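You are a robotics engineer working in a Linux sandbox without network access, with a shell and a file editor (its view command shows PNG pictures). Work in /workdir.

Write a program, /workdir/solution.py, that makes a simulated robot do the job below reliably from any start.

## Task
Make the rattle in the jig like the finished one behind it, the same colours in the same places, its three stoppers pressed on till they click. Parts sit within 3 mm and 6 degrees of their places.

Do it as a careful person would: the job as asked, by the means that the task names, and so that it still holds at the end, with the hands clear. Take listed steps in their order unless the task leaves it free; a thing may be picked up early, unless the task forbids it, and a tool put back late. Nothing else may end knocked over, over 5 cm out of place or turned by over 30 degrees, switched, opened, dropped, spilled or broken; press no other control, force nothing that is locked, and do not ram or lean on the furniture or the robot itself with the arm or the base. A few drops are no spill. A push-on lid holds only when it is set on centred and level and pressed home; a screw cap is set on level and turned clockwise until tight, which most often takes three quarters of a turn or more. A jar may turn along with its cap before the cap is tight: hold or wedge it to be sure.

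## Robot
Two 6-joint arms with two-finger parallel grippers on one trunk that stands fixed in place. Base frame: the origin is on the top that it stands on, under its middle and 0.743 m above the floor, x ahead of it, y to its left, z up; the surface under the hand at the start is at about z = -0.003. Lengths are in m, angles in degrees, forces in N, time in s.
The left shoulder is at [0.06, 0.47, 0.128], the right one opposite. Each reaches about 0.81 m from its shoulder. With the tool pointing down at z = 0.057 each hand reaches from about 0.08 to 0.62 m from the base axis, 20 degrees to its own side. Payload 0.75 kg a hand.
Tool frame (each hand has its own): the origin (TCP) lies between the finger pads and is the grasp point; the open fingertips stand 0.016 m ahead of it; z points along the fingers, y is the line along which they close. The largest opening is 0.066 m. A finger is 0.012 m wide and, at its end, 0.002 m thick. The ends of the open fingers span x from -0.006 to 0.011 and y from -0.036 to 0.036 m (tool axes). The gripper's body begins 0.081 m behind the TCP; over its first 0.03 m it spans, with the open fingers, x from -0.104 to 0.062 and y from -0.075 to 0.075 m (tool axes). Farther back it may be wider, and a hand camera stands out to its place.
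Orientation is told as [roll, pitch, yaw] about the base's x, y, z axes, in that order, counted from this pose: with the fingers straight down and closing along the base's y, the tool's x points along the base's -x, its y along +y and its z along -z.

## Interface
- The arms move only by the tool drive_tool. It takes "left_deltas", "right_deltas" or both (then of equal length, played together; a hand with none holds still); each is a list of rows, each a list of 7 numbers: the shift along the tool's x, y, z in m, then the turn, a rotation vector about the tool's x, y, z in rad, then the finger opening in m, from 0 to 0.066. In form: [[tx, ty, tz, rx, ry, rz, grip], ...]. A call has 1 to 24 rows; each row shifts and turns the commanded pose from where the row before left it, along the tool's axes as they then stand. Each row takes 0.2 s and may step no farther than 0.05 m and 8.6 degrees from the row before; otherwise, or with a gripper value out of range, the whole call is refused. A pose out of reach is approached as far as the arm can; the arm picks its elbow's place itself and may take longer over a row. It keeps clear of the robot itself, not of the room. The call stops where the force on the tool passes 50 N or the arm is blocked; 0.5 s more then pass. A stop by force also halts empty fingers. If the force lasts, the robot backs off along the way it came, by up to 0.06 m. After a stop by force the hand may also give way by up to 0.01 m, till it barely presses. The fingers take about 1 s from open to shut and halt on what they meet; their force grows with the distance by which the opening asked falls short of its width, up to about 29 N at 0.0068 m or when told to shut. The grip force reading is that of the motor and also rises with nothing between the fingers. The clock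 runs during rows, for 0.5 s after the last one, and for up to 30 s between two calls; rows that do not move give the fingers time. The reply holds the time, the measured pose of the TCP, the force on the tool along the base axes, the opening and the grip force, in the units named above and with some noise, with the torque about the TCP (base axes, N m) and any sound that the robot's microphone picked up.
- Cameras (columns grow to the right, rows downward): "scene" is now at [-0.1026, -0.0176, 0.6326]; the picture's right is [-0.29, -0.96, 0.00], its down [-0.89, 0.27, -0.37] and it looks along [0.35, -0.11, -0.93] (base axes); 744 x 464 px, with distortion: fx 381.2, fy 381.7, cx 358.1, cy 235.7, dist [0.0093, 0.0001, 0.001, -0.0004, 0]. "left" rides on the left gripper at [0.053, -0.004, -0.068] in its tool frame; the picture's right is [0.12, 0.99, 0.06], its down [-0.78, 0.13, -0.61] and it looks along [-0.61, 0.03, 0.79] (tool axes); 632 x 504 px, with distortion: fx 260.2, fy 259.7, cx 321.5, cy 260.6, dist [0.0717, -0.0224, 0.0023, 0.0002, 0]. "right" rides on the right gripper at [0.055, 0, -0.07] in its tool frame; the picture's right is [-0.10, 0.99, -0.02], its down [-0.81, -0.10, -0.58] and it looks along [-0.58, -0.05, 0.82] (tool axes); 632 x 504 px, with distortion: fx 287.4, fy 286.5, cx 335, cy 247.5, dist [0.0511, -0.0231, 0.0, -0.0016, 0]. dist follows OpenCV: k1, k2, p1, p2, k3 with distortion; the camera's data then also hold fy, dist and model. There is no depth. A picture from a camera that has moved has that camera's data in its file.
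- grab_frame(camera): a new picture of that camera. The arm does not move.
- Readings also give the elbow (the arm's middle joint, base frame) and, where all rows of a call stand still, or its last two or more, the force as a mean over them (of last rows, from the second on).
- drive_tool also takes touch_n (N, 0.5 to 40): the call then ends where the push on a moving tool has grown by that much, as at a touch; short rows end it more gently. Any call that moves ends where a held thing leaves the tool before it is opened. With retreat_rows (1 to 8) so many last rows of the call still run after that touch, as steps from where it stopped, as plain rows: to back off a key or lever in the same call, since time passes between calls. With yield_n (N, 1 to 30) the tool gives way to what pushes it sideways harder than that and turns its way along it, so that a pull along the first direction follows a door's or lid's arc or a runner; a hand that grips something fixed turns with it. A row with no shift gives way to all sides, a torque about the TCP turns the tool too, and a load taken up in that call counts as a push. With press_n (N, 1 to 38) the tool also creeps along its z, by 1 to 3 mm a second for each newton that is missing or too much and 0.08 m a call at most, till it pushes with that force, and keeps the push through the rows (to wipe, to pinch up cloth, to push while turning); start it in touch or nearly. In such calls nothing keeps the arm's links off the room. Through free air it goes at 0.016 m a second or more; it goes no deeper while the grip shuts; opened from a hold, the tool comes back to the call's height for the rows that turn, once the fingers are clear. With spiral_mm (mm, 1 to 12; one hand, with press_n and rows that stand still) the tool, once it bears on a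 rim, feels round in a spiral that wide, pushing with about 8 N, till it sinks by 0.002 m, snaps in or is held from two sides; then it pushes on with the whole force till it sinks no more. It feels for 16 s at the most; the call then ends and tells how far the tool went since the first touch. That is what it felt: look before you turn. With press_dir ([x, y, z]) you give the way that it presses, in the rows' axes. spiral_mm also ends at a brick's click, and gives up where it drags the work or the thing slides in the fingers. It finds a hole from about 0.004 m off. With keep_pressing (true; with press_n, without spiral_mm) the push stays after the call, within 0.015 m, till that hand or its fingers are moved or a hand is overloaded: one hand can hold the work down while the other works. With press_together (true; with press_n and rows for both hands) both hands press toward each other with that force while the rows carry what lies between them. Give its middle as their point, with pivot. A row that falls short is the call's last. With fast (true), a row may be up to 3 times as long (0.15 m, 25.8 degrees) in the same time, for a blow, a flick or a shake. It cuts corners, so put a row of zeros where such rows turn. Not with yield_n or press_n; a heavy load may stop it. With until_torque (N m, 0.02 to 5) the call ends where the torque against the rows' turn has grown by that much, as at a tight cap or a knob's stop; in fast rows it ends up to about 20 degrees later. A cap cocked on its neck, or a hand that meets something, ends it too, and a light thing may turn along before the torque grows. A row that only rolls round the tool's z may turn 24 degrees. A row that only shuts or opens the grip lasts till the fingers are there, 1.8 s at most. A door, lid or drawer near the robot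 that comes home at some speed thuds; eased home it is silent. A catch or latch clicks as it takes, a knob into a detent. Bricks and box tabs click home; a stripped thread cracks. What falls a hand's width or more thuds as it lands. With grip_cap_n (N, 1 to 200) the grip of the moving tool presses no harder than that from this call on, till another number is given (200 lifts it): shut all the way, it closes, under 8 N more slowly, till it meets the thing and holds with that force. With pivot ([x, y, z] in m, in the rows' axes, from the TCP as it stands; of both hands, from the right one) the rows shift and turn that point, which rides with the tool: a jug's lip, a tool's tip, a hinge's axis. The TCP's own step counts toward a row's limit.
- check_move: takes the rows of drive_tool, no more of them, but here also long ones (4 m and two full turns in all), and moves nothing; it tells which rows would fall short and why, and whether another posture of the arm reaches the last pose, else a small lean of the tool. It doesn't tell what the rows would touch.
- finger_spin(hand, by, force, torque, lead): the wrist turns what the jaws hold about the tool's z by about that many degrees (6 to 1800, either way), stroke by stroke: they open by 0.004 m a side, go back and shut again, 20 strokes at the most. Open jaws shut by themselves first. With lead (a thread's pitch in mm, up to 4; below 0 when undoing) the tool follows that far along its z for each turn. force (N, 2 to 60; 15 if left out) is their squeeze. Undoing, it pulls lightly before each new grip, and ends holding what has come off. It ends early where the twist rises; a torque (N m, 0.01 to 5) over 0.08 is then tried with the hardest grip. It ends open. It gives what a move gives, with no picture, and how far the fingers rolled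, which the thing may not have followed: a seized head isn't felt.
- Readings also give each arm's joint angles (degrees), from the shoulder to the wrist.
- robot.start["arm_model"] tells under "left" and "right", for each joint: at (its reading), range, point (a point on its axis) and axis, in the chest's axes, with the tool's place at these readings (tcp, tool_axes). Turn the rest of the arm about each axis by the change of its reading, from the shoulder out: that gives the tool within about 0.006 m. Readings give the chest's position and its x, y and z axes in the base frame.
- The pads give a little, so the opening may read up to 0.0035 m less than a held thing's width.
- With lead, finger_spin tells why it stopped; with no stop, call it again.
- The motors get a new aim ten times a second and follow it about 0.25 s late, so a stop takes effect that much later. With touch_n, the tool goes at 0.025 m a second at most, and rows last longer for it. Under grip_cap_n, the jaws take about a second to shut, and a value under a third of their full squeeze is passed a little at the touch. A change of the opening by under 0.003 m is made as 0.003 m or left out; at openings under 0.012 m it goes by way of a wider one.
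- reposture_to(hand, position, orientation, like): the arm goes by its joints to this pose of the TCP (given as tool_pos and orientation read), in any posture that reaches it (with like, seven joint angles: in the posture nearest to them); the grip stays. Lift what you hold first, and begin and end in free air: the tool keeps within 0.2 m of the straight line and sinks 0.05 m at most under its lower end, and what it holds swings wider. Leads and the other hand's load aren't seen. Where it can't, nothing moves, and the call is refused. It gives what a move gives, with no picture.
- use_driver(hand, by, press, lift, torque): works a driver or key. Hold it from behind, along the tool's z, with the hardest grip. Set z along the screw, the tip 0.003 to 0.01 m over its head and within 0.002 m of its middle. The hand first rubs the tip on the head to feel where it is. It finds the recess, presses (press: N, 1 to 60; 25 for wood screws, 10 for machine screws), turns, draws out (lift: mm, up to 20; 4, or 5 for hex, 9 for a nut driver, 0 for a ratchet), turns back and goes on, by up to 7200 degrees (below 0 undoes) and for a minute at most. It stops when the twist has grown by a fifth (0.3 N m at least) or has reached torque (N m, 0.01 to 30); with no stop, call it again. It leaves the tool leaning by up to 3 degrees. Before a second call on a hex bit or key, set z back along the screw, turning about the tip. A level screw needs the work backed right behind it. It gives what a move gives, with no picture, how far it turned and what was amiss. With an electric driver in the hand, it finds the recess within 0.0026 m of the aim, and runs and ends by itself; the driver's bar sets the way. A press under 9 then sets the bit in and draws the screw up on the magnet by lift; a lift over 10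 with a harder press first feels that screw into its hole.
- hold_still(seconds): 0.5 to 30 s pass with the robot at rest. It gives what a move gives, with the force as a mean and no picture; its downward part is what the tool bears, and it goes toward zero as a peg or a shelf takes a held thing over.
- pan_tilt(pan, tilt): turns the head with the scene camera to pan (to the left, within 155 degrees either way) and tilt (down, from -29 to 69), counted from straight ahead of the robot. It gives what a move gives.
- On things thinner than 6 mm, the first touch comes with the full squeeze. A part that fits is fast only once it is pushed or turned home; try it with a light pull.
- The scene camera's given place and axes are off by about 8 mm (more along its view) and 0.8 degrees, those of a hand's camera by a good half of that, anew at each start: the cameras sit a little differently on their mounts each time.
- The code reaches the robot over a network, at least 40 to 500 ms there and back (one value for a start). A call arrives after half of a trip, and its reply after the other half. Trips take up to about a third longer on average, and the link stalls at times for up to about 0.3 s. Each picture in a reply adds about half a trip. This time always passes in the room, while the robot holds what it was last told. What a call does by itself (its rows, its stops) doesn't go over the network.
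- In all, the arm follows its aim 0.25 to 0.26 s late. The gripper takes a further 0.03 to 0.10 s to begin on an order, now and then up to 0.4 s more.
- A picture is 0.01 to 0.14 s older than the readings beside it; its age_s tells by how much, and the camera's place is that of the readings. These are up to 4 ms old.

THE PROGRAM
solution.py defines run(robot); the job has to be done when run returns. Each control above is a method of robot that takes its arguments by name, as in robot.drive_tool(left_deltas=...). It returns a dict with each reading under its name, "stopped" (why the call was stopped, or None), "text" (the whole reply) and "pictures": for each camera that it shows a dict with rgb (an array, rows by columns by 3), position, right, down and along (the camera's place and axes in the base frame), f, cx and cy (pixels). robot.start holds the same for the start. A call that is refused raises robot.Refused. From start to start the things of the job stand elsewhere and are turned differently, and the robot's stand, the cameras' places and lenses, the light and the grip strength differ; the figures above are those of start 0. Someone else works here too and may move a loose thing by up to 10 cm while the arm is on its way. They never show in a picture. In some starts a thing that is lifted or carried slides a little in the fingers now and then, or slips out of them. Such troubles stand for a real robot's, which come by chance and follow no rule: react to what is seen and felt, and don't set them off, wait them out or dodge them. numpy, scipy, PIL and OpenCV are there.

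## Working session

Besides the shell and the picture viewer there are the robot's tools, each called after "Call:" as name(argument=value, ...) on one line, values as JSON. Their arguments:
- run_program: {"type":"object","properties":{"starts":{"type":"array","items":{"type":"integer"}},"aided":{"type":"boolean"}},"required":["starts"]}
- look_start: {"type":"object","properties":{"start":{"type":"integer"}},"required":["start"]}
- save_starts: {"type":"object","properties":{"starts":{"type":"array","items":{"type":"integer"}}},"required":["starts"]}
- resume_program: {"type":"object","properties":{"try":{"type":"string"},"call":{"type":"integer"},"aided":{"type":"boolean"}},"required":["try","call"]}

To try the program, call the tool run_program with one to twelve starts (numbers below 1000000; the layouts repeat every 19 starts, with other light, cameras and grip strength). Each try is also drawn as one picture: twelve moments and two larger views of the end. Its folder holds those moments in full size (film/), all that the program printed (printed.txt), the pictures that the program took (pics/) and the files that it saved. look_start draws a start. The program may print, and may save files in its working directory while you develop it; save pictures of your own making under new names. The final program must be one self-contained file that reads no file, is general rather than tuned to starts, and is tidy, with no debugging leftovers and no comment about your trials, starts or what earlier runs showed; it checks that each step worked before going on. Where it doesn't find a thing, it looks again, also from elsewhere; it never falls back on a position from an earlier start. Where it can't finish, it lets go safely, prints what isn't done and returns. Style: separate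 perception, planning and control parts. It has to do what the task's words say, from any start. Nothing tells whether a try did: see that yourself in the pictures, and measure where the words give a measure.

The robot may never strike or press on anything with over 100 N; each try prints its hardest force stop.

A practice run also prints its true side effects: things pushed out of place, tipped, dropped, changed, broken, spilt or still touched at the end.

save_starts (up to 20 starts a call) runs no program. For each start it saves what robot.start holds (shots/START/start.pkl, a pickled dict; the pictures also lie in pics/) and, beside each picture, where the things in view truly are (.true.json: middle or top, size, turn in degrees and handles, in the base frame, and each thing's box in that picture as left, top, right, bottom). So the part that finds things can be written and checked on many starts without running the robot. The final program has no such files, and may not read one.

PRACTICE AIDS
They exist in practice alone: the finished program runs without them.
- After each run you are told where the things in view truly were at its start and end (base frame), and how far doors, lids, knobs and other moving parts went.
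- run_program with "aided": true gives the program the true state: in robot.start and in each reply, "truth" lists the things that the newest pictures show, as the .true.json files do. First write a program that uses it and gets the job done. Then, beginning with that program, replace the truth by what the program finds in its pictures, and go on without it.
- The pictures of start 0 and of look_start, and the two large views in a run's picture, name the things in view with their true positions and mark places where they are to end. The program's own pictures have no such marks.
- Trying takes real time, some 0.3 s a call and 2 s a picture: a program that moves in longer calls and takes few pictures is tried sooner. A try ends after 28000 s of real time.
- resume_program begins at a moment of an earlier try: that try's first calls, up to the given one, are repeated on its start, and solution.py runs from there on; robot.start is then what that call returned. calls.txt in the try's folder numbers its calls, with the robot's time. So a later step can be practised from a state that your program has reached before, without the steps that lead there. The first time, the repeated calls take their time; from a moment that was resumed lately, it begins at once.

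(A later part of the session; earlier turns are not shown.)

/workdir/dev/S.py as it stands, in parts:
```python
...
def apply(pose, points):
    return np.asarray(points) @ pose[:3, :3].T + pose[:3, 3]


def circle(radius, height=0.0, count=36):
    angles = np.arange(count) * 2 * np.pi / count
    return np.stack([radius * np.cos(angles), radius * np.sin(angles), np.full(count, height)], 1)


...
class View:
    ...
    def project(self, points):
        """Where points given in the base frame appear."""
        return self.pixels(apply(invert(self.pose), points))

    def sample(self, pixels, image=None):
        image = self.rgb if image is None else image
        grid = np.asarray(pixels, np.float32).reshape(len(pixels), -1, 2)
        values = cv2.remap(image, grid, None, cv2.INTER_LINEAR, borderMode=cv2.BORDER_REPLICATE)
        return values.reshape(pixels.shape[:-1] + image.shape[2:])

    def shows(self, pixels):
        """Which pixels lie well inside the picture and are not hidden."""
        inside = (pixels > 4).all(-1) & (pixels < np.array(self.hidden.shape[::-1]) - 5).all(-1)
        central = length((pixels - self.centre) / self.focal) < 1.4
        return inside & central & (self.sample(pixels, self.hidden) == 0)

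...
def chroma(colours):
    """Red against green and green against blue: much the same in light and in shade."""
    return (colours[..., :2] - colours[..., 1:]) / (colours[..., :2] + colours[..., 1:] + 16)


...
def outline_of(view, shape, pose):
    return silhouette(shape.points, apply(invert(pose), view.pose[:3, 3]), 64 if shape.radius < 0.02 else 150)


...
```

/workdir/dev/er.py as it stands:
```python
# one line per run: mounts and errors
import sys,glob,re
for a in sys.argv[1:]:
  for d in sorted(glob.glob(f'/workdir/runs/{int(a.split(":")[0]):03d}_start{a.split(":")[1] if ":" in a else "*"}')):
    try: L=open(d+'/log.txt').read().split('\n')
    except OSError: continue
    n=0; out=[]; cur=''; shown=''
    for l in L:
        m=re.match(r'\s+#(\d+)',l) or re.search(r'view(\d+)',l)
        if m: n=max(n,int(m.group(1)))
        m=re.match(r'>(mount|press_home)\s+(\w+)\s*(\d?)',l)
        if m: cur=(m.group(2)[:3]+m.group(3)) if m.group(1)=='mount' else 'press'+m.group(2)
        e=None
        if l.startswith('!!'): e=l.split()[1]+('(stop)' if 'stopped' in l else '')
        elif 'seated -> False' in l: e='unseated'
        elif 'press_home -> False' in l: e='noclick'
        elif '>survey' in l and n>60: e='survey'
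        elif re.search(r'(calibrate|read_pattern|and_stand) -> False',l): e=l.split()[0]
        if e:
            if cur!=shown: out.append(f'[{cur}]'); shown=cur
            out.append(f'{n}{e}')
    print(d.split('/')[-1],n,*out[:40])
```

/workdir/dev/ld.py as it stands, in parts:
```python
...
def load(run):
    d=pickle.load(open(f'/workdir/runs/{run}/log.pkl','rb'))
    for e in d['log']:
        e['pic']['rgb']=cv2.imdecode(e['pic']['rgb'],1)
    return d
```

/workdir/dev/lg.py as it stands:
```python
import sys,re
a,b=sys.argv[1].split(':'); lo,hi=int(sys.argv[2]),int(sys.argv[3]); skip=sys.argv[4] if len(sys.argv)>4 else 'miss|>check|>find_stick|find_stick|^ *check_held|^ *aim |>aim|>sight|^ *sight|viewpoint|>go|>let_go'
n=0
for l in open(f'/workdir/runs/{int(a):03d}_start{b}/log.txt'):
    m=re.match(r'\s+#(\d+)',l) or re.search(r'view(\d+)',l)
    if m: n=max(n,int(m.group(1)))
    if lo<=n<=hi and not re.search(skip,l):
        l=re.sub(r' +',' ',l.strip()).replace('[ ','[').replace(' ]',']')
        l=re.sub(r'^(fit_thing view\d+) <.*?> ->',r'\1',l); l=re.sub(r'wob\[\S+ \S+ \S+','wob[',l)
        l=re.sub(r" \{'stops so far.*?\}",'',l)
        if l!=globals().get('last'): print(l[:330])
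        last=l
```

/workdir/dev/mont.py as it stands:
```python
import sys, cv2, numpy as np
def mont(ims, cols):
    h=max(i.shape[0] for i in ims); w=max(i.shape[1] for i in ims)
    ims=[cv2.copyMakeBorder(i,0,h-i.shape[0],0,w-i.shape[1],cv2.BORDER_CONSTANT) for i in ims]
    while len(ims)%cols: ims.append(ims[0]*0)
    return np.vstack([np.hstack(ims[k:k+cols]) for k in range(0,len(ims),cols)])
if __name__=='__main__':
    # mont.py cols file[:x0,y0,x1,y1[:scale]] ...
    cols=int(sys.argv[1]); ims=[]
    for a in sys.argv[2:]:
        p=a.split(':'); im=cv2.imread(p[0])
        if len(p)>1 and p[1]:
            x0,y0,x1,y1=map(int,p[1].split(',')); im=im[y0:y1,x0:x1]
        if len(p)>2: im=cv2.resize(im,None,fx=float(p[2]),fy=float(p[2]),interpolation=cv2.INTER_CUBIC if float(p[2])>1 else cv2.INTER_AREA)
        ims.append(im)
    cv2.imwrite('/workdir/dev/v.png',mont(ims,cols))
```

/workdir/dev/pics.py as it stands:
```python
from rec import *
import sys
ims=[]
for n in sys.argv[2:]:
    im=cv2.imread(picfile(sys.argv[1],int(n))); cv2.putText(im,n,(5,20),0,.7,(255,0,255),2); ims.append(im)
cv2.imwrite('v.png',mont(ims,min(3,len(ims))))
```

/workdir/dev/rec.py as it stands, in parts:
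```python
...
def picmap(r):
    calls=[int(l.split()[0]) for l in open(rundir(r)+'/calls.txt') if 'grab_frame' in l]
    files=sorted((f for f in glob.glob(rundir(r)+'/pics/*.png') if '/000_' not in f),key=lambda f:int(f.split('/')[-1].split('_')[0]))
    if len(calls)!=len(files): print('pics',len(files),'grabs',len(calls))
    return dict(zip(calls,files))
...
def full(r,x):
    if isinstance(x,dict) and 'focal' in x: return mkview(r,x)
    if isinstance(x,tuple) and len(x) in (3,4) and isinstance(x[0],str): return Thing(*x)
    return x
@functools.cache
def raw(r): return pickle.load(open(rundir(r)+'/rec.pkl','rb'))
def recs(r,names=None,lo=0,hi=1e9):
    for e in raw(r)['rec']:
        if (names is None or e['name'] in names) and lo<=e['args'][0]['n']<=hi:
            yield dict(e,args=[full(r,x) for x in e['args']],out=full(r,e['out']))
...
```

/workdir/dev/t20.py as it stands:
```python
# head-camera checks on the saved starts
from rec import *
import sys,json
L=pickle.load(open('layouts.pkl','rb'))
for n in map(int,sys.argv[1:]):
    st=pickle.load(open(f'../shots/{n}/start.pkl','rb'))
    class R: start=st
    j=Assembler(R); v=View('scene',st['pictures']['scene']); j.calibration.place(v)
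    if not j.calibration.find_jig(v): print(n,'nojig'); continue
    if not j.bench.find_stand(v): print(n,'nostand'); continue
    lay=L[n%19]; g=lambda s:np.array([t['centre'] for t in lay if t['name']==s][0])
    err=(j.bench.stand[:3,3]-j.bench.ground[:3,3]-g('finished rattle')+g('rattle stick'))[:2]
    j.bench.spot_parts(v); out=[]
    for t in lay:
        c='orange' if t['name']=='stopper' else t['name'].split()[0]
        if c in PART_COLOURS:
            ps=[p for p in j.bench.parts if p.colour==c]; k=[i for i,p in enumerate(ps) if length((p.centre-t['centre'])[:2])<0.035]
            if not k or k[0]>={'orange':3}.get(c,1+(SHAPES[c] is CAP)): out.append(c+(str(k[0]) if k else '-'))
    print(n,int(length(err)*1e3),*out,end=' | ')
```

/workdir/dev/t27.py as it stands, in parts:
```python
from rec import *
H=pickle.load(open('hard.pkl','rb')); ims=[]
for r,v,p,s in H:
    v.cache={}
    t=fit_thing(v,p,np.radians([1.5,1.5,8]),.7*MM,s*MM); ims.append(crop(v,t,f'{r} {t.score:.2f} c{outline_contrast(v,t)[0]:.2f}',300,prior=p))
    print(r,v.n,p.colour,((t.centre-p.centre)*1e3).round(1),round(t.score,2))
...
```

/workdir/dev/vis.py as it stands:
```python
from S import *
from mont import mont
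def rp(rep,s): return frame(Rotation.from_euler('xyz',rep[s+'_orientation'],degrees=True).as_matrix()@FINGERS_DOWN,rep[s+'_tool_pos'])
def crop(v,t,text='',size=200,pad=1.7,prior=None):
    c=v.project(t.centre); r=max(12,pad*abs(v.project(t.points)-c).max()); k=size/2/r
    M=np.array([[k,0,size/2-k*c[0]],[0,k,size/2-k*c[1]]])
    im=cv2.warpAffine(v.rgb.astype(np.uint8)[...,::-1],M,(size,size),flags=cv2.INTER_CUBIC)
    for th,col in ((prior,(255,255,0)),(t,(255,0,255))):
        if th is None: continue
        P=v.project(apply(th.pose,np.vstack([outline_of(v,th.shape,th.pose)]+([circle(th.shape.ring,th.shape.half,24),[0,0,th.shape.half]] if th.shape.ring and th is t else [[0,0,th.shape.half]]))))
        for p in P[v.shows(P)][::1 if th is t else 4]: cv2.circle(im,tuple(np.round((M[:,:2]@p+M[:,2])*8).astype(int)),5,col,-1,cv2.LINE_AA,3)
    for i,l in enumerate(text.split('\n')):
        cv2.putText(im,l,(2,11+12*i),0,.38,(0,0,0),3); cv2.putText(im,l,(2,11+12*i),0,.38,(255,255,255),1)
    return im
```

View /workdir/dev/v.png

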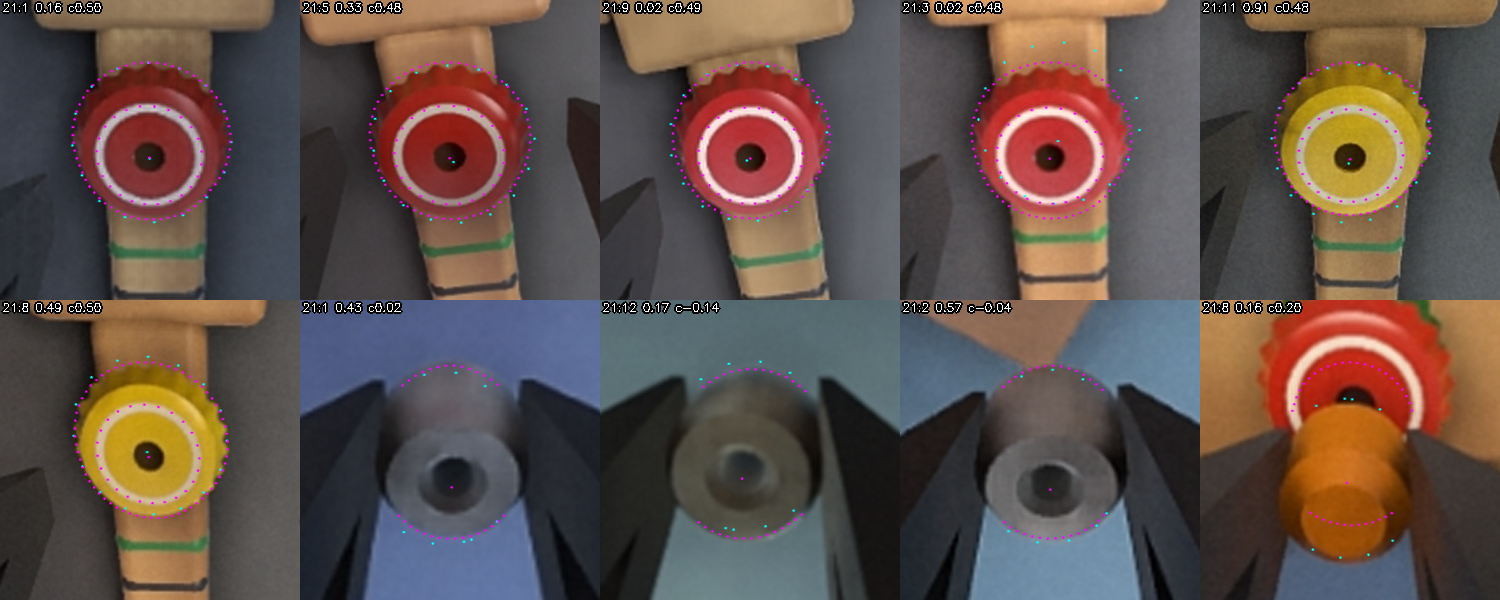

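```bash
cd /workdir/dev && cat plot.py | head -30; cat > t28.py <<'E'
from rec import *
import glob,os
D={'red':[],'orange':[],'yellow':[]}
for d in sorted(glob.glob('../runs/0[12]*')):
    if not os.path.exists(d+'/rec.pkl') or int(d[8:11]) not in (15,20): continue
    r=f"{int(d[8:11])}:{d.split('start')[1]}"
    try:
      for e in recs(r,('fit_thing',)):
        t=e['out']; v=e['args'][0]
        if t.colour in D and t.score>.75:
            px=v.project(apply(t.pose,outline_of(v,t.shape,t.pose))); ins=px+.15*(px.mean(0)-px); ins=ins[v.shows(ins)][::4]
            if len(ins): D[t.colour].append(v.sample(ins))
    except Exception as ex: print(r,repr(ex))
H=pickle.load(open('hard.pkl','rb')); v=H[-1][1]
im=np.full((700,900,3),255,np.uint8)
def P(c): return int(200+c[0]*700),int(500-c[1]*500)
for g in np.arange(-.2,1.01,.1):
    cv2.line(im,P((g,-.4)),P((g,1)),(220,220,220) if abs(g)>.01 else (0,0,0)); cv2.line(im,P((-.3,g)),P((1,g)),(220,220,220) if abs(g)>.01 else (0,0,0))
for k,col in (('red',(0,0,255)),('orange',(255,120,0)),('yellow',(0,180,0))):
    D[k]=np.vstack(D[k])
    for c in chroma(D[k]): cv2.circle(im,P(c),1,col,-1)
pickle.dump(D,open('cols.pkl','wb')); cv2.imwrite('v.png',im)
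E
python3 t28.py
```

```text
import cv2,numpy as np
from mont import mont
COL=[(200,0,0),(0,0,220),(0,150,0),(0,150,220),(180,0,180),(150,150,0),(0,0,0),(120,120,120),(60,120,160),(255,150,100)]
def plot(series,title='',w=400,h=300,lines=False,xl=None,yl=None,cols=COL):
    im=np.full((h,w,3),255,np.uint8); X=np.concatenate([s[0] for s in series]); Y=np.concatenate([s[1] for s in series])
    xl=xl or (X.min(),X.max()+1e-9); yl=yl or (Y.min(),Y.max()+1e-9)
    f=lambda x,y:np.stack([(np.array(x)-xl[0])/(xl[1]-xl[0])*(w-50)+40,h-20-(np.array(y)-yl[0])/(yl[1]-yl[0])*(h-35)],-1).round().astype(np.int32)
    for l,a in ((xl,0),(yl,1)):
        st=10**np.floor(np.log10((l[1]-l[0])/4)); st*=next(m for m in (1,2,5,10) if (l[1]-l[0])/st/m<9)
        for v in np.arange(np.ceil(l[0]/st),l[1]/st)*st:
            p=f([v,v],yl) if a==0 else f(xl,[v,v]); cv2.line(im,tuple(p[0]),tuple(p[1]),(220,220,220)); cv2.putText(im,f'{v:.3g}',(p[0][0]-10,h-5) if a==0 else (2,p[0][1]+4),0,.35,(0,0,0))
    for s,c in zip(series,cols):
        p=f(*s)
        if lines: cv2.polylines(im,[p],False,c,1,cv2.LINE_AA)
        else:
            for q in p: cv2.circle(im,tuple(q),2,c,-1)
    cv2.putText(im,title,(45,12),0,.45,(0,0,0)); return im
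def show(ims,cols): cv2.imwrite('/workdir/dev/v.png',mont(ims,cols))
```

View /workdir/dev/v.png

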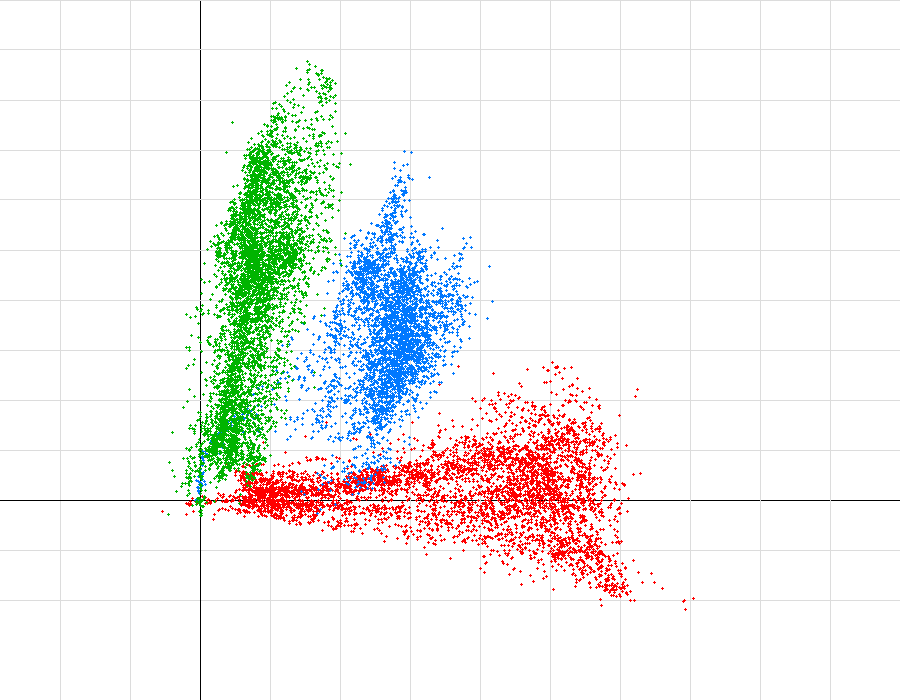

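```bash
cd /workdir && python3 dev/er.py 21 && python3 dev/lg.py 21:1 418 430 | cut -c1-220
```

```text
021_start1 770 [red0] 59sight [whi0] 243check_held [red1] 425pick [gre2] 491pick [ora1] 639let_go 641survey 649unseated 667approach 673approach 679approach 685approach 691approach 697approach 703approach 709approach 715approach 721approach 727approach 733approach 739approach 745approach 751approach 757approach 763approach 769approach
021_start10 727 [gre1] 122sight [ora1] 522check_held 533unseated 556check_held 567unseated 625thread 636unseated
021_start11 652 [yel2] 160pick 191sight 234sight [gre2] 495sight [ora2] 606survey
021_start12 572 [yel2] 133pick(stop) [whi0] 180sight 208check_held [yel0] 315sight
021_start2 548 [red0] 57pick [whi0] 205survey 223check_held [bla1] 282survey 297survey 338survey 372survey 546find
021_start3 580 [red0] 48pick 76sight
021_start5 661 [red0] 86sight [red1] 436pick
021_start8 644 [yel0] 305sight [red1] 352pick [ora1] 513check_held [press1] 542noclick 560noclick 577press_home(stop) 601noclick 619press_home(stop) 643noclick
021_start9 500 [red0] 58sight [yel0] 281sight
fit_thing view418 <red [151.8 204.2 16.2] ax[0.7 -0.9 57.3] q0.98> 94/96 sw0.14 0.0s
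#419 t590 l n1 [153. 193.8 39.3] [-0.5, -1.6, -70.1] F [-0.9, -1.3, 6.0] w43.9>44.0/0.2
#420 t591 l n4 [152.4 194. 26.3] [-0.1, -1.5, -70.0] F [1.4, -0.8, 7.6] w43.9>44.0/0.2
fit_thing view421 <red [152.1 204.3 16.7] ax[0.4 -0.6 57.3] q0.97> 93/96 sw0.18 0.0s
#422 t592 l n1 [153.1 194.6 24.4] [-0.1, -1.8, -70.5] F [0.3, -1.6, 5.6] w43.9>44.0/0.2
fit_thing view423 <red [152.2 204.3 16.7] ax[0.4 -0.6 57.3] q0.96> 92/96 sw0.13 0.0s
#424 t595 l n3 [153.6 195.3 23.7] [-0.5, -1.6, -70.3] F [-1.6, 3.9, 3.2] w22.9>26.0/10.0 {'grip_cap_n': 12}
#425 t596 l n3 [153.6 195.3 23.7] [-0.5, -1.6, -70.3] F [-2.5, 4.5, 2.7] w22.9>26.0/9.5 {'grip_cap_n': 12}
!! pick Mishap('the fingers have not closed squarely on the part')
>recover
#426 t598 l n3 [153.5 195.7 23.8] [-0.5, -1.5, -70.4] F [-2.1, 4.6, -1.9] w40.9>41.0/0.0 {'grip_cap_n': 200}
#427 t600 l n4 [155.4 194. 53.1] [-0.4, -1.6, -70.4] F [0.4, -0.1, -8.8] w40.9>41.0/0.1
>mount red 1
>find red
>inspect [151.8 204.9 15.9]
#428 t602 l n8 [220.6 190.2 80.1] [-1.1, -1.3, -36.2] F [-5.8, 9.0, -2.2] w66.0>66.0/0.1
go -> [219.6 198.9 79.2]y-36t[0. 0.] 0.0s
#430 t604 l n7 [142.6 167.9 75.9] [-0.8, -0.8, -35.7] F [4.4, -11.3, -0.4] w66.0>66.0/0.1
go -> [144. 172.7 79.2]y-36t[0. 0.] 0.0s
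fit_thing view429 <wood [183.5 200.3 -6.7] ax[-0. 0. 57.3] q0.99> 91/92 sw0.13 0.1s
locate_part view429 red [157.8 204.9 8.7] -> <red [152. 204. 15.4] ax[-0.1 -0.7 57.3] q0.93> 72/80 sw0.11 0.0s
```

```bash
cd /workdir && grep -n '!! let_go' -B22 -A3 runs/021_start1/log.txt | grep -v 'miss\|>check\|>find_stick\|find_stick' | sed 's/  */ /g' | cut -c1-260; cd dev; python3 t20.py $(seq 0 37)
```

```text
2074- learn_from_jig view634 -> [ 206.8 -104.8 -5.4]y-93t[-0.1 -0.1] 262/322 wob[ 0.1 0.1 0.1 0. 0.4 -0. 0.3 0.8 -0.1] tab-5.4 s0.973 0.1s
2076- aim-pose [-3.9 -0.7 -4.2]
2077- aim -> [ 208.7 -147.9 72.3]y-3t[ 2.1 -1.4] 0.2s
2078- #635 t873 r n1 [ 213.7 -147.7 76.6] [-0.6, -1.8, -4.0] F [7.8, 8.8, 8.1] w8.6>14.5/17.3 
2080- #636 t874 r n1 [ 210.9 -148.4 76.9] [-0.5, -1.9, -4.0] F [9.1, 10.6, 8.3] w8.6>14.5/17.0 
2082- #637 t876 r n8 [ 214.5 -148. 66.1] [0.1, -2.4, -4.2] F [6.0, -2.3, 21.5] w8.6>14.5/16.7 
2084- >aim 1
2086- fit_thing view638 <orange [ 208.6 -147.7 56.7] ax[-0.1 -3.7 57.2] q0.87> -> <orange [ 211. -147.7 56.6] ax[-5.4 -2.2 57. ] q0.57> 17/26 sw-1.13 0.0s
2087- held <orange [ 2. -0.1 8.6] ax[ 2.6 -3.2 -57.2] q0.57>
2088- check_held -> view638 0.0s
2090- learn_from_jig view638 -> [ 206.2 -104.6 -5.3]y-93t[-0.2 -0.1] 217/251 wob[ 0.1 0.2 0.2 -0.1 0.2 0.1 0.3 -0. -0.3] tab-5.4 s0.973 0.1s
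2092- aim-pose [-7.8 -0.3 6.8]
2093- aim -> [ 204.6 -147.7 72.5]y-3t[ 2.7 -0.7] 0.2s
2094- >let_go 
2095- #639 t879 r n3 [ 214.8 -148. 66.2] [0.1, -2.4, -4.1] F [0.8, 3.8, 1.7] w27.6>27.5/0.2 {'grip_cap_n': 200} {'right hand out of reach, approached as far as the arm can': "row 1 (row 1: the arm can't take that pose from this posture; short by 0.0 m and 3.0 
2096:!! let_go NoWay('right hand out of reach, approached as far as the arm can')
2097->recover 
2098- #640 t880 r n3 [ 214.8 -148. 66.2] [0.1, -2.4, -4.1] F [2.1, 3.5, 1.4] w27.6>27.5/0.1 {'grip_cap_n': 200} 
2099- #641 t881 r n4 [ 204.6 -153.4 76.9] [0.0, -2.4, -4.3] F [-0.2, -0.4, -8.8] w27.6>27.5/0.1 
0 4 white2 orange3 | 1 7 orange- | 2 8 | 3 7 orange3 | 4 nostand
5 nostand
6 4 | 7 2 black1 | 8 nostand
9 nostand
10 2 black1 blue- | 11 nojig
12 nostand
13 2 | 14 nostand
15 10 white2 black- orange3 | 16 nostand
17 nostand
18 nostand
19 nostand
20 5 orange3 | 21 nostand
22 nostand
23 1 | 24 nostand
25 6 orange3 | 26 nostand
27 nostand
28 nostand
29 20 white- orange- orange- | 30 nostand
31 nostand
32 nostand
33 4 red- yellow- yellow- | 34 nostand
35 nostand
36 nojig
37 3 white1 | 
```

```bash
cd /workdir && grep -h 'out of reach' runs/02*/log.txt | sed 's/  */ /g' | cut -c1-600; sed -n 2060,2074p runs/021_start1/log.txt | sed 's/  */ /g' | cut -c1-200; sed -n 2078,2083p runs/021_start1/log.txt | sed 's/  */ /g' | cut -c1-200; python3 dev/lg.py 21:1 655 668 | cut -c1-200; cd dev; python3 pics.py 21:1 638 664 666
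```

```text
 #217 t359 r n19 [ -18.2 -337.1 101.5] [0.5, 10.3, 80.8] F [2.8, -9.0, -1.6] w66.0>65.9/0.0 stopped in row 19 (right hand): the arm was blocked (arm near the robot's body); the commanded pose is now the measured one {'right hand out of reach, approached as far as the arm can': "row 19 (row 19: the arm would meet the robot's body; short by 0.017 m and 1.0 degrees)", 'stops so far': 1}
 #220 t363 r n5 [ -23.3 -350.8 85. ] [0.9, 10.1, 89.5] F [1.9, -0.1, 6.5] w66.0>65.9/0.0 {'right hand out of reach, approached as far as the arm can': "row 4 (row 4: the arm would meet the robot's body; short by 0.012 m and 2.0 degrees)", 'stops so far': 1}
!! go Mishap('right hand out of reach, approached as far as the arm can')
 #223 t367 r n5 [ -22.8 -353. 103.8] [0.6, 10.0, 88.6] F [0.5, -1.1, 5.3] w66.0>65.9/0.1 {'right hand out of reach, approached as far as the arm can': "row 2 (row 2: the arm would meet the robot's body; short by 0.005 m and 1.0 degrees)", 'stops so far': 1}
!! go Mishap('right hand out of reach, approached as far as the arm can')
 #838 t1671 r n8 [ 183.6 -500.4 59.9] [5.3, 17.0, -9.0] F [9.3, -2.7, -2.4] w66.0>66.1/0.0 {'right hand out of reach, approached as far as the arm can': "row 7 (row 7: the arm would meet the robot's body; short by 0.008 m and 3.0 degrees)"}
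!! go Mishap('right hand out of reach, approached as far as the arm can')
 #1024 t2149 r n8 [ 183.4 -501.8 60.2] [5.2, 16.9, -8.9] F [9.5, -2.1, -1.9] w66.0>66.1/0.0 {'right hand out of reach, approached as far as the arm can': "row 7 (row 7: the arm would meet the robot's body; short by 0.009 m and 3.0 degrees)"}
!! go Mishap('right hand out of reach, approached as far as the arm can')
 #1212 t2637 r n8 [ 182.5 -503.1 59.6] [5.0, 16.8, -9.2] F [10.7, -1.7, -2.4] w66.0>66.1/0.1 {'right hand out of reach, approached as far as the arm can': "row 7 (row 7: the arm would meet the robot's body; short by 0.01 m and 3.0 degrees)"}
!! go Mishap('right hand out of reach, approached as far as the arm can')
 #1386 t3086 r n12 [ 186.6 -506.1 61.6] [4.6, 16.3, -20.4] F [9.0, -3.7, -1.7] w66.0>66.1/0.1 {'right hand out of reach, approached as far as the arm can': "row 11 (row 11: the arm would meet the robot's body; short by 0.012 m and 7.0 degrees)"}
!! go Mishap('right hand out of reach, approached as far as the arm can')
 #1573 t3572 r n12 [ 184.9 -508.5 61.8] [4.6, 16.2, -20.2] F [9.5, -4.4, -2.9] w66.0>66.1/0.1 {'right hand out of reach, approached as far as the arm can': "row 11 (row 11: the arm would meet the robot's body; short by 0.011 m and 6.0 degrees)"}
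!! go Mishap('right hand out of reach, approached as far as the arm can')
 #1765 t4080 r n7 [ 185.8 -507. 89.2] [3.7, 17.4, -17.0] F [9.1, -3.3, -0.6] w66.0>66.1/0.0 {'right hand out of reach, approached as far as the arm can': "row 6 (row 6: the arm would meet the robot's body; short by 0.006 m and 1.0 degrees)"}
!! go Mishap('right hand out of reach, approached as far as the arm can')
 #1951 t4585 r n7 [ 186.7 -507.5 89.8] [3.8, 17.2, -17.1] F [9.3, -4.5, -0.6] w66.0>66.1/0.0 {'right hand out of reach, approached as far as the arm can': "row 6 (row 6: the arm would meet the robot's body; short by 0.005 m and 1.0 degrees)"}
!! go Mishap('right hand out of reach, approached as far as the arm can')
 #2134 t5074 r n7 [ 185.7 -509.1 88.3] [4.0, 17.6, -17.4] F [8.9, -3.2, -1.0] w66.0>66.1/0.1 {'right hand out of reach, approached as far as the arm can': "row 6 (row 6: the arm would meet the robot's body; short by 0.005 m and 1.0 degrees)"}
!! go Mishap('right hand out of reach, approached as far as the arm can')
 #2316 t5568 r n12 [ 184.9 -508.6 61.5] [4.3, 16.4, -20.9] F [3.9, -2.5, -2.2] w66.0>66.1/0.0 {'right hand out of reach, approached as far as the arm can': "row 11 (row 11: the arm would meet the robot's body; short by 0.012 m and 7.0 degrees)"}
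!! go Mishap('right hand out of reach, approached as far as the arm can')
 #2481 t5988 r n12 [ 185.7 -508.5 60.7] [4.8, 16.5, -21.0] F [9.0, -5.1, -1.8] w66.0>66.1/0.1 {'right hand out of reach, approached as far as the arm can': "row 11 (row 11: the arm would meet the robot's body; short by 0.012 m and 7.0 degrees)"}
!! go Mishap('right hand out of reach, approached as far as the arm can')
 #639 t879 r n3 [ 214.8 -148. 66.2] [0.1, -2.4, -4.1] F [0.8, 3.8, 1.7] w27.6>27.5/0.2 {'grip_cap_n': 200} {'right hand out of reach, approached as far as the arm can': "row 1 (row 1: the arm can't take that pose from this posture; short by 0.0 m and 3.0 degrees)"}
!! let_go NoWay('right hand out of reach, approached as far as the arm can')
 #630 t870 r n1 [ 214.3 -149.6 77.4] [-1.0, -1.8, -3.9] F [-0.8, -2.7, 9.5] w8.6>14.5/17.2 
 miss [ 0.6 -1.1 2. ] dq*10 [-0.3 -2.8 -0.4 -2.4 3.5 0.9] lag [-1. 3. 1. 0.1 -1. -1. ]
 #631 t871 r n1 [ 214.8 -147.8 77. ] [-0.6, -1.9, -3.6] F [-1.5, -5.3, 11.4] w8.6>14.5/17.0 
 miss [1. 0.8 1.5] dq*10 [-0.1 -1.8 -0.9 -2. -1.2 -2.1] lag [ 0.9 3. 1. 1. -1. -1. ]
 #632 t871 r n1 [ 214.8 -147.8 77. ] [-0.5, -1.9, -4.1] F [0.8, -4.2, 11.1] w8.6>14.5/17.7 
 miss [1. 0.8 1.5] dq*10 [-0.3 -2.2 -0.3 -1.6 -2.1 2.6] lag [1. 3. 1. 1. 1. 1.]
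 #633 t872 r n1 [ 214.6 -147.8 76.9] [-0.6, -1.8, -3.9] F [-0.6, -5.4, 10.7] w8.6>14.5/17.4 
 miss [0.8 0.7 1.4] dq*10 [-0.3 -1.6 -1. -0.9 -0.9 0.2] lag [ 1. 3. 1. 1. 1. -1.]
 >aim 1
 >check_held 
 fit_thing view634 <orange [ 206.9 -147.4 68. ] ax[ 3.9 -4.2 57. ] q0.87> -> <orange [ 208.8 -147.7 67.8] ax[ 0.5 -3. 57.2] q0.87> 26/27 sw-0.87 0.0s
 held <orange [ 4.3 -0.2 8.4] ax[ -2.9 -4.3 -57.1] q0.87>
 check_held -> view634 0.1s
 >find_stick view634
 learn_from_jig view634 -> [ 206.8 -104.8 -5.4]y-93t[-0.1 -0.1] 262/322 wob[ 0.1 0.1 0.1 0. 0.4 -0. 0.3 0.8 -0.1] tab-5.4 s0.973 0.1s
 #635 t873 r n1 [ 213.7 -147.7 76.6] [-0.6, -1.8, -4.0] F [7.8, 8.8, 8.1] w8.6>14.5/17.3 
 miss [3. 0.8 0.9] dq*10 [-3.9 2.3 -5.2 0. 2.7 -3. ] lag [ 1. -3. 1. 0.7 -1. 1. ]
 #636 t874 r n1 [ 210.9 -148.4 76.9] [-0.5, -1.9, -4.0] F [9.1, 10.6, 8.3] w8.6>14.5/17.0 
 miss [0.2 0. 1.2] dq*10 [ 0.1 -1.7 -0.4 -0.7 0.8 1.4] lag [ 1. -3. 1. 0.5 -1. 1. ]
 #637 t876 r n8 [ 214.5 -148. 66.1] [0.1, -2.4, -4.2] F [6.0, -2.3, 21.5] w8.6>14.5/16.7 
 miss [3.7 0.5 3.4] dq*10 [-3.4 -5. -0.5 -3.7 -3.1 1.1] lag [ 0.2 3. 1. 0.7 -1. 1. ]
#656 t912 r n9 [279.6 -169.1 63.4] [0.3, 0.7, -0.6] F [0.7, 2.2, 5.0] w66.0>65.5/0.1
go -> [276.2 -167. 67.9]y-0t[0. 0.] 0.1s
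locate_part view657 orange [342.5 -217.4 8.6] -> <orange [348. -222.6 7.2] ax[48.3 -30.8 0.1] q1.00> 50/56 sw-0.40 0.1s
fit_thing view655 <orange [348. -222.6 7.2] ax[48.3 -30.8 0.1] q0.00> 0/1 sw0.00 0.0s
inspect -> [] 2.4s
>inspect [210.5 -147.4 4.6]
#658 t920 r n24 [153.7 -121.1 100.7] [-0.4, -0.3, 156.4] F [3.6, 10.1, -1.4] w66.0>65.5/0.0
#659 t921 r n2 [148.4 -116.1 68.9] [-0.7, -0.4, 163.6] F [1.4, 2.4, 5.3] w66.0>65.5/0.1
go -> [146.6 -120.2 67.9]y-195t[0. 0.] 0.2s
#661 t925 r n12 [230. -149.1 94.4] [0.0, -0.7, 134.4] F [-6.6, -9.2, -2.4] w66.0>65.5/0.0
go -> [227.9 -141.6 97.9]y-225t[0. 0.] 0.0s
inspect -> [] 1.8s
>inspect [348. -222.6 7.2]
#663 t932 r n24 [349.7 -206.5 100.4] [0.5, 0.6, -14.9] F [-10.3, -7.5, -2.9] w66.0>65.5/0.1
#664 t933 r n1 [350. -206.3 100.4] [0.5, 0.6, -15.2] F [-9.0, -6.7, -2.4] w66.0>65.5/0.1
go -> [349.8 -202.1 100.5]y-14t[0. 0.] 0.1s
#666 t935 r n8 [352.8 -297.5 97.7] [26.1, -19.8, -20.0] F [1.0, 2.1, 6.6] w66.0>65.5/0.1
go -> [352.6 -292.2 97.5]y-10t[25. 17.2] 0.2s
fit_thing view665 <wood [307.4 -358.5 -8.8] ax[-0. -0. 57.3] q0.62> 30/48 sw-0.90 0.0s
locate_part view665 orange [352. -222.6 8.6] -> <orange [352.7 -225.2 0.1] ax[49.5 -28.8 0.5] q0.99> 50/64 sw-0.04 0.1s
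fit_thing view667 <orange [351.5 -224.4 2.2] ax[48.8 -30. 2.6] q0.98> 63/64 sw-0.38 0.0s
inspect -> [<orange [351.5 -224.4 2.2] ax[48.8 -30. 2.6] q2.99>] 1.2s
find -> <orange [351.5 -224.4 2.2] ax[48.8 -30. 2.6] q4.00> 7.0s
>pick <orange [351.5 -224.4 2.2] ax[48.8 -30. 2.6] q4.00>
>approach <orange [351.5 -224.4 2.2] ax[48.8 -30. 2.6] q4.00>
!! approach Mishap('there is no room for the fingers')
>recover
#668 t938 r n3 [353. -297.5 97.] [26.2, -19.8, -20.1] F [0.9, 2.3, 7.6] w66.0>65.5/0.0 {'grip_cap_n': 200}Traceback (most recent call last):
  File "/workdir/dev/pics.py", line 5, in <module>
    im=cv2.imread(picfile(sys.argv[1],int(n))); cv2.putText(im,n,(5,20),0,.7,(255,0,255),2); ims.append(im)
                  ~~~~~~~^^^^^^^^^^^^^^^^^^^^
  File "/workdir/dev/rec.py", line 13, in picfile
    def picfile(r,n): return picmap(r)[n]
                             ~~~~~~~~~^^^
KeyError: 664
```

View /workdir/dev/v.png

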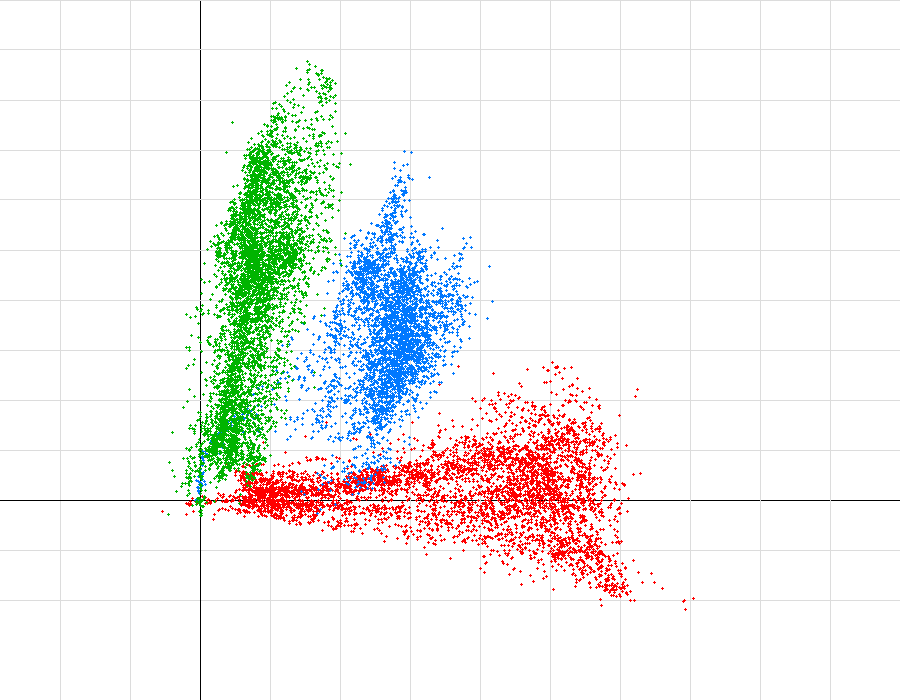

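```bash
cd /workdir && python3 dev/lg.py 21:2 270 300 '#|miss|go ->|>go' | cut -c1-170; cd dev; cat > p2.py <<'E'
# pictures from several runs: RUN:START:view ...
from rec import *
import sys
ims=[]
for a in sys.argv[1:]:
    r,n=a.rsplit(':',1); m=picmap(r); n=min(m,key=lambda k:abs(k-int(n)-.1))
    im=cv2.imread(m[n]); cv2.putText(im,f'{r} {n}',(5,20),0,.7,(255,0,255),2); ims.append(im)
cv2.imwrite('v.png',mont(ims,min(3,len(ims))))
E
python3 p2.py 21:1:665 21:2:286
```

```text
inspect -> [] 1.7s
>inspect [456. -676. 11.8]
inspect -> [] 1.9s
>inspect [258. -452. 11.8]
fit_thing view280 <wood [250.3 -412.8 -2.6] ax[-0. -0. 57.3] q1.00> 81/81 sw0.02 0.1s
locate_part view280 orange [252. -370. 12.4] -> <orange [251. -367.9 17.6] ax[0.1 0.8 57.3] q0.99> 63/64 sw0.15 0.0s
fit_thing view282 <orange [251. -367.9 17.6] ax[0.1 0.8 57.3] q0.00> 0/1 sw0.00 0.0s
locate_part view280 orange [270. -466. 12.4] -> <orange [269. -463.1 17.1] ax[0.4 -0.4 57.3] q0.98> 62/64 sw0.12 0.0s
fit_thing view282 <orange [268.5 -462.7 18.] ax[0.7 0.1 57.3] q0.91> 58/64 sw0.01 0.0s
locate_part view280 orange [262. -432. 12.4] -> <orange [259.1 -429.7 17.2] ax[0.3 -0.3 57.3] q0.95> 59/64 sw0.08 0.0s
fit_thing view282 <orange [258.7 -429.6 18.5] ax[0. 0.5 57.3] q0.95> 61/64 sw0.20 0.0s
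inspect -> [<orange [268.5 -462.7 18.] ax[0.7 0.1 57.3] q2.96> <orange [258.7 -429.6 18.5] ax[0. 0.5 57.3] q2.96>] 1.4s
>survey 0 60
>head_view 0 60
head_view -> view285 0.0s
learn_from_jig view285 -> [334.5 -104.7 -1.2]y-93t[0. -0.] 234/268 wob[ -0.1 0.5 0.3 0.9 0.9 -0.] tab-1.6 s0.958 0.1s
fit_thing view285 <wood [245.2 -411.4 -1.6] ax[-0. -0. 57.3] q0.99> 143/145 sw-1.52 0.0s
fit_thing view285 <wood [351.7 172.8 -1.6] ax[0. -0. 57.3] q0.99> 149/150 sw-1.13 0.0s
find_boards view285 -> True 0.8s
survey -> True 1.7s
>inspect [302. -258. 12.4]
inspect -> [] 2.0s
>inspect [448. -678. 12.4]
inspect -> [] 1.1s
>inspect [448. 680. 12.4]
inspect -> [] 2.5s
>survey -30 66
>head_view -30 66
```

View /workdir/dev/v.png

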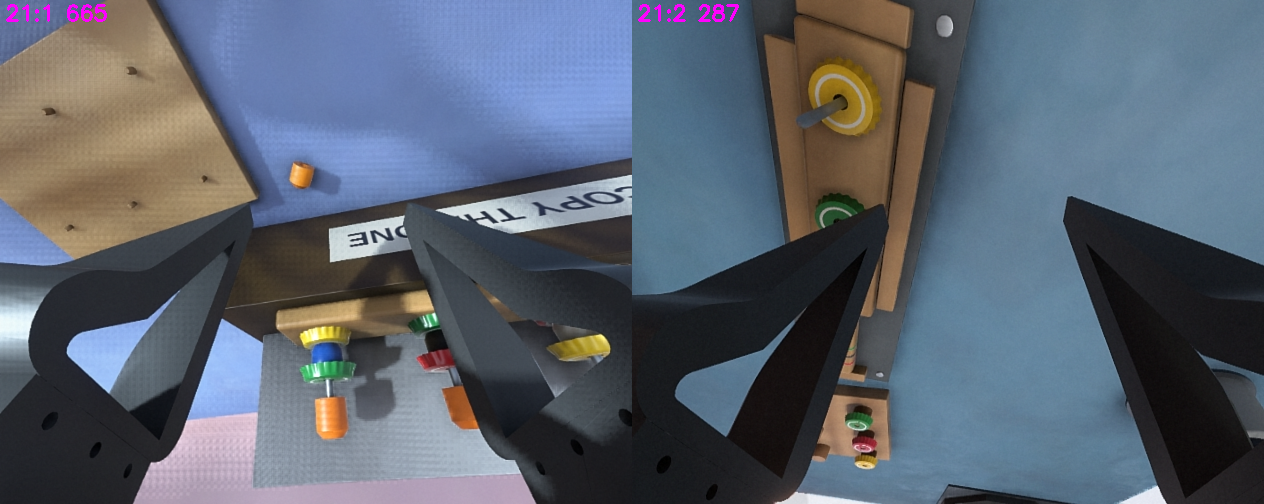

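```bash
cd /workdir && python3 dev/lg.py 21:12 122 136 | cut -c1-260; grep -h "grip_cap_n': 12" runs/021*/log.txt | grep ' l n' | sed 's/.* w//; s/ {.*//' | tr '\n' ' '
```

```text
learn_from_jig view122 -> [303. -87.9 -8.9]y-83t[0.1 -0.] 283/332 wob[ -0.2 0.1 0.2 0.1 0.3 -0.] tab-9.1 s0.932 0.1s
fit_thing view122 <green [307.8 -127.8 13.1] ax[0.7 -0.1 57.3] q0.94> 90/96 sw0.26 0.0s
seated -> True 0.2s
mount -> True 2.1s
>mount yellow 2
>find yellow
>inspect [209.7 138.3 12.]
#123 t220 r n17 [261.9 -458.2 243.8] [7.1, -1.2, -3.4] F [5.0, 1.0, -0.6] w40.7>40.3/0.0
go -> [262.6 -470. 239.3]y0t[0. 0.] 0.1s
#124 t224 l n19 [253.7 142. 80.9] [2.1, 2.8, -62.8] F [-5.8, 10.4, 0.6] w66.0>65.5/0.1
go -> [254.1 130.8 81.5]y-66t[0. 0.] 0.0s
#126 t227 l n6 [185.4 109.4 81.2] [1.8, 1.9, -62.8] F [1.2, -2.3, -4.2] w66.0>65.5/0.0
go -> [181.2 97.9 81.5]y-66t[0. 0.] 0.0s
fit_thing view125 <wood [171.5 195.8 -8.5] ax[-0. -0. 57.3] q0.98> 50/51 sw-0.02 0.1s
locate_part view125 yellow [209.7 142.3 4.9] -> <yellow [207.2 141.7 11.8] ax[0. -0.5 57.3] q0.95> 90/96 sw0.34 0.0s
fit_thing view127 <yellow [207.7 142.9 12.2] ax[0.5 -0.3 57.3] q1.00> 96/96 sw0.52 0.0s
locate_part view125 yellow [141.7 126.3 4.9] -> <yellow [148.1 135.7 15.1] ax[-2.9 -1. 57.2] q0.79> 26/32 sw0.39 0.1s
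fit_thing view127 <yellow [146.3 135.7 12.8] ax[-2.1 -0.1 57.3] q0.87> 48/55 sw0.30 0.0s
inspect -> [<yellow [207.7 142.9 12.2] ax[0.5 -0.3 57.3] q2.98> <yellow [146.3 135.7 12.8] ax[-2.1 -0.1 57.3] q2.82>] 1.9s
find -> <yellow [207.7 142.9 12.2] ax[0.5 -0.3 57.3] q4.00> 1.9s
>pick <yellow [207.7 142.9 12.2] ax[0.5 -0.3 57.3] q4.00>
>approach <yellow [207.7 142.9 12.2] ax[0.5 -0.3 57.3] q4.00>
#128 t232 l n5 [210.9 150.5 46.4] [1.4, 1.6, -65.3] F [-0.5, -1.8, 4.2] w42.7>42.6/0.1
go -> [208.7 140.4 43.7]y-68t[0. 0.] 0.0s
approach -> <grasp [208.7 140.4 21.7]y-68t[0. 0.] w43 c1.7> 0.9s
fit_thing view129 <yellow [207.6 141.9 12.8] ax[0.6 -0.3 57.3] q0.99> 95/96 sw0.45 0.0s
#130 t233 l n1 [210.2 150.1 37.7] [1.1, 2.2, -65.4] F [0.0, -2.1, 5.4] w42.7>42.6/0.1
#131 t235 l n4 [211. 149.4 23.9] [1.1, 2.4, -65.4] F [1.6, -2.1, 5.6] w42.7>42.6/0.0
fit_thing view132 <yellow [207.6 142. 13.1] ax[0.4 -0.3 57.3] q0.90> 86/96 sw0.39 0.0s
#133 t237 l n3 [210.6 150.6 21.] [1.5, 2.4, -65.5] F [1.8, -2.7, 0.8] w21.7>23.1/0.1 {'grip_cap_n': 12} stopped in row 2 (left hand): the held thing left the tool; the commanded pose is now the measured one
!! pick Mishap('stopped in row 2 (left hand): the held thing left the tool; the commanded pose is now the measured one')
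>recover
#134 t239 l n3 [210.6 150.6 21.] [1.5, 2.4, -65.5] F [1.3, -2.3, 0.2] w39.7>40.1/0.1 {'grip_cap_n': 200}
#135 t240 l n4 [210.2 151.9 48.4] [1.5, 2.6, -65.4] F [0.0, 1.8, -8.4] w39.7>40.1/0.0
>mount yellow 2
>find yellow
>inspect [207.7 142.9 12.2]
#136 t243 l n9 [265. 155.2 82.] [2.3, 1.6, -27.6] F [-7.4, 11.3, -1.4] w66.0>65.9/0.1
go -> [264.4 144.4 81.7]y-31t[0. 0.] 0.0s
22.7>30.0/10.1 22.7>30.0/10.0 22.8>29.5/9.5 22.8>29.5/9.3 22.9>28.8/9.8 22.9>28.8/10.6 22.9>29.0/10.1 22.9>29.0/10.0 22.9>26.0/10.0 22.9>26.0/9.5 22.9>29.0/9.7 22.9>29.0/9.9 23.0>25.5/9.5 23.0>25.5/9.7 23.0>28.8/9.7 23.0>28.8/9.9 22.5>29.6/9.7 22.5>29.6/9.7 22.5>29.6/10.3 22.5>29.6/10.1 22.5>28.6/9.5 22.5>28.6/9.8 22.5>29.2/9.1 22.5>29.2/9.4 22.5>29.2/9.9 22.5>29.2/9.8 22.5>28.6/9.8 22.5>28.6/9.9 24.3>30.2/13.4 24.3>30.1/12.9 24.5>31.0/10.1 24.5>31.0/9.8 24.5>24.1/1.9 24.5>30.8/9.9 24.5>30.8/9.7 24.5>30.2/12.1 24.5>30.2/12.6 24.5>30.2/12.2 24.5>30.2/12.5 24.5>31.3/9.7 24.5>31.3/10.1 21.6>28.1/9.8 21.6>28.1/9.4 21.7>27.5/10.0 21.7>27.5/9.8 21.7>23.1/0.1 21.7>28.6/9.7 21.7>28.6/10.4 21.8>27.9/9.6 21.8>27.9/9.5 21.8>28.1/10.2 21.8>28.1/9.6 22.5>25.7/10.1 22.5>25.7/9.9 22.5>28.5/9.6 22.5>28.5/10.1 22.5>28.9/9.2 22.5>28.9/9.8 22.9>26.6/10.5 22.9>26.6/10.4 22.9>30.2/9.7 22.9>30.2/10.2 23.0>29.3/10.5 23.0>29.3/10.8 23.0>30.0/10.2 23.0>30.0/10.0 23.1>30.0/10.0 23.1>30.0/10.4 23.1>30.0/10.0 23.1>30.0/10.7 23.1>29.0/9.7 23.1>29.0/9.9 23.7>30.4/9.9 23.7>30.4/9.9 23.8>30.7/10.1 23.8>30.7/9.8 23.8>29.8/10.0 23.8>29.8/9.9 23.9>29.5/10.0 23.9>29.5/9.7 23.8>30.7/9.7 23.8>30.7/9.6 23.8>30.7/9.8 23.8>30.7/9.6 23.1>29.0/10.8 23.1>29.0/10.1 23.1>29.0/12.0 23.1>29.0/11.6 23.1>29.5/11.3 23.1>29.5/11.5 23.1>29.0/11.3 23.1>29.0/11.6 23.1>25.6/11.0 23.1>25.6/10.8 23.1>29.3/11.4 23.1>29.3/11.2 23.1>29.1/11.0 23.1>29.1/11.0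 21.4>27.9/10.7 21.4>27.9/9.9 21.6>28.1/10.4 21.6>28.1/10.5 21.6>28.1/10.0 21.6>28.1/10.6 21.6>28.8/10.1 21.6>28.8/10.8 21.6>27.9/9.9 21.6>27.9/10.5 21.6>27.3/10.7 21.6>27.3/10.5 
```

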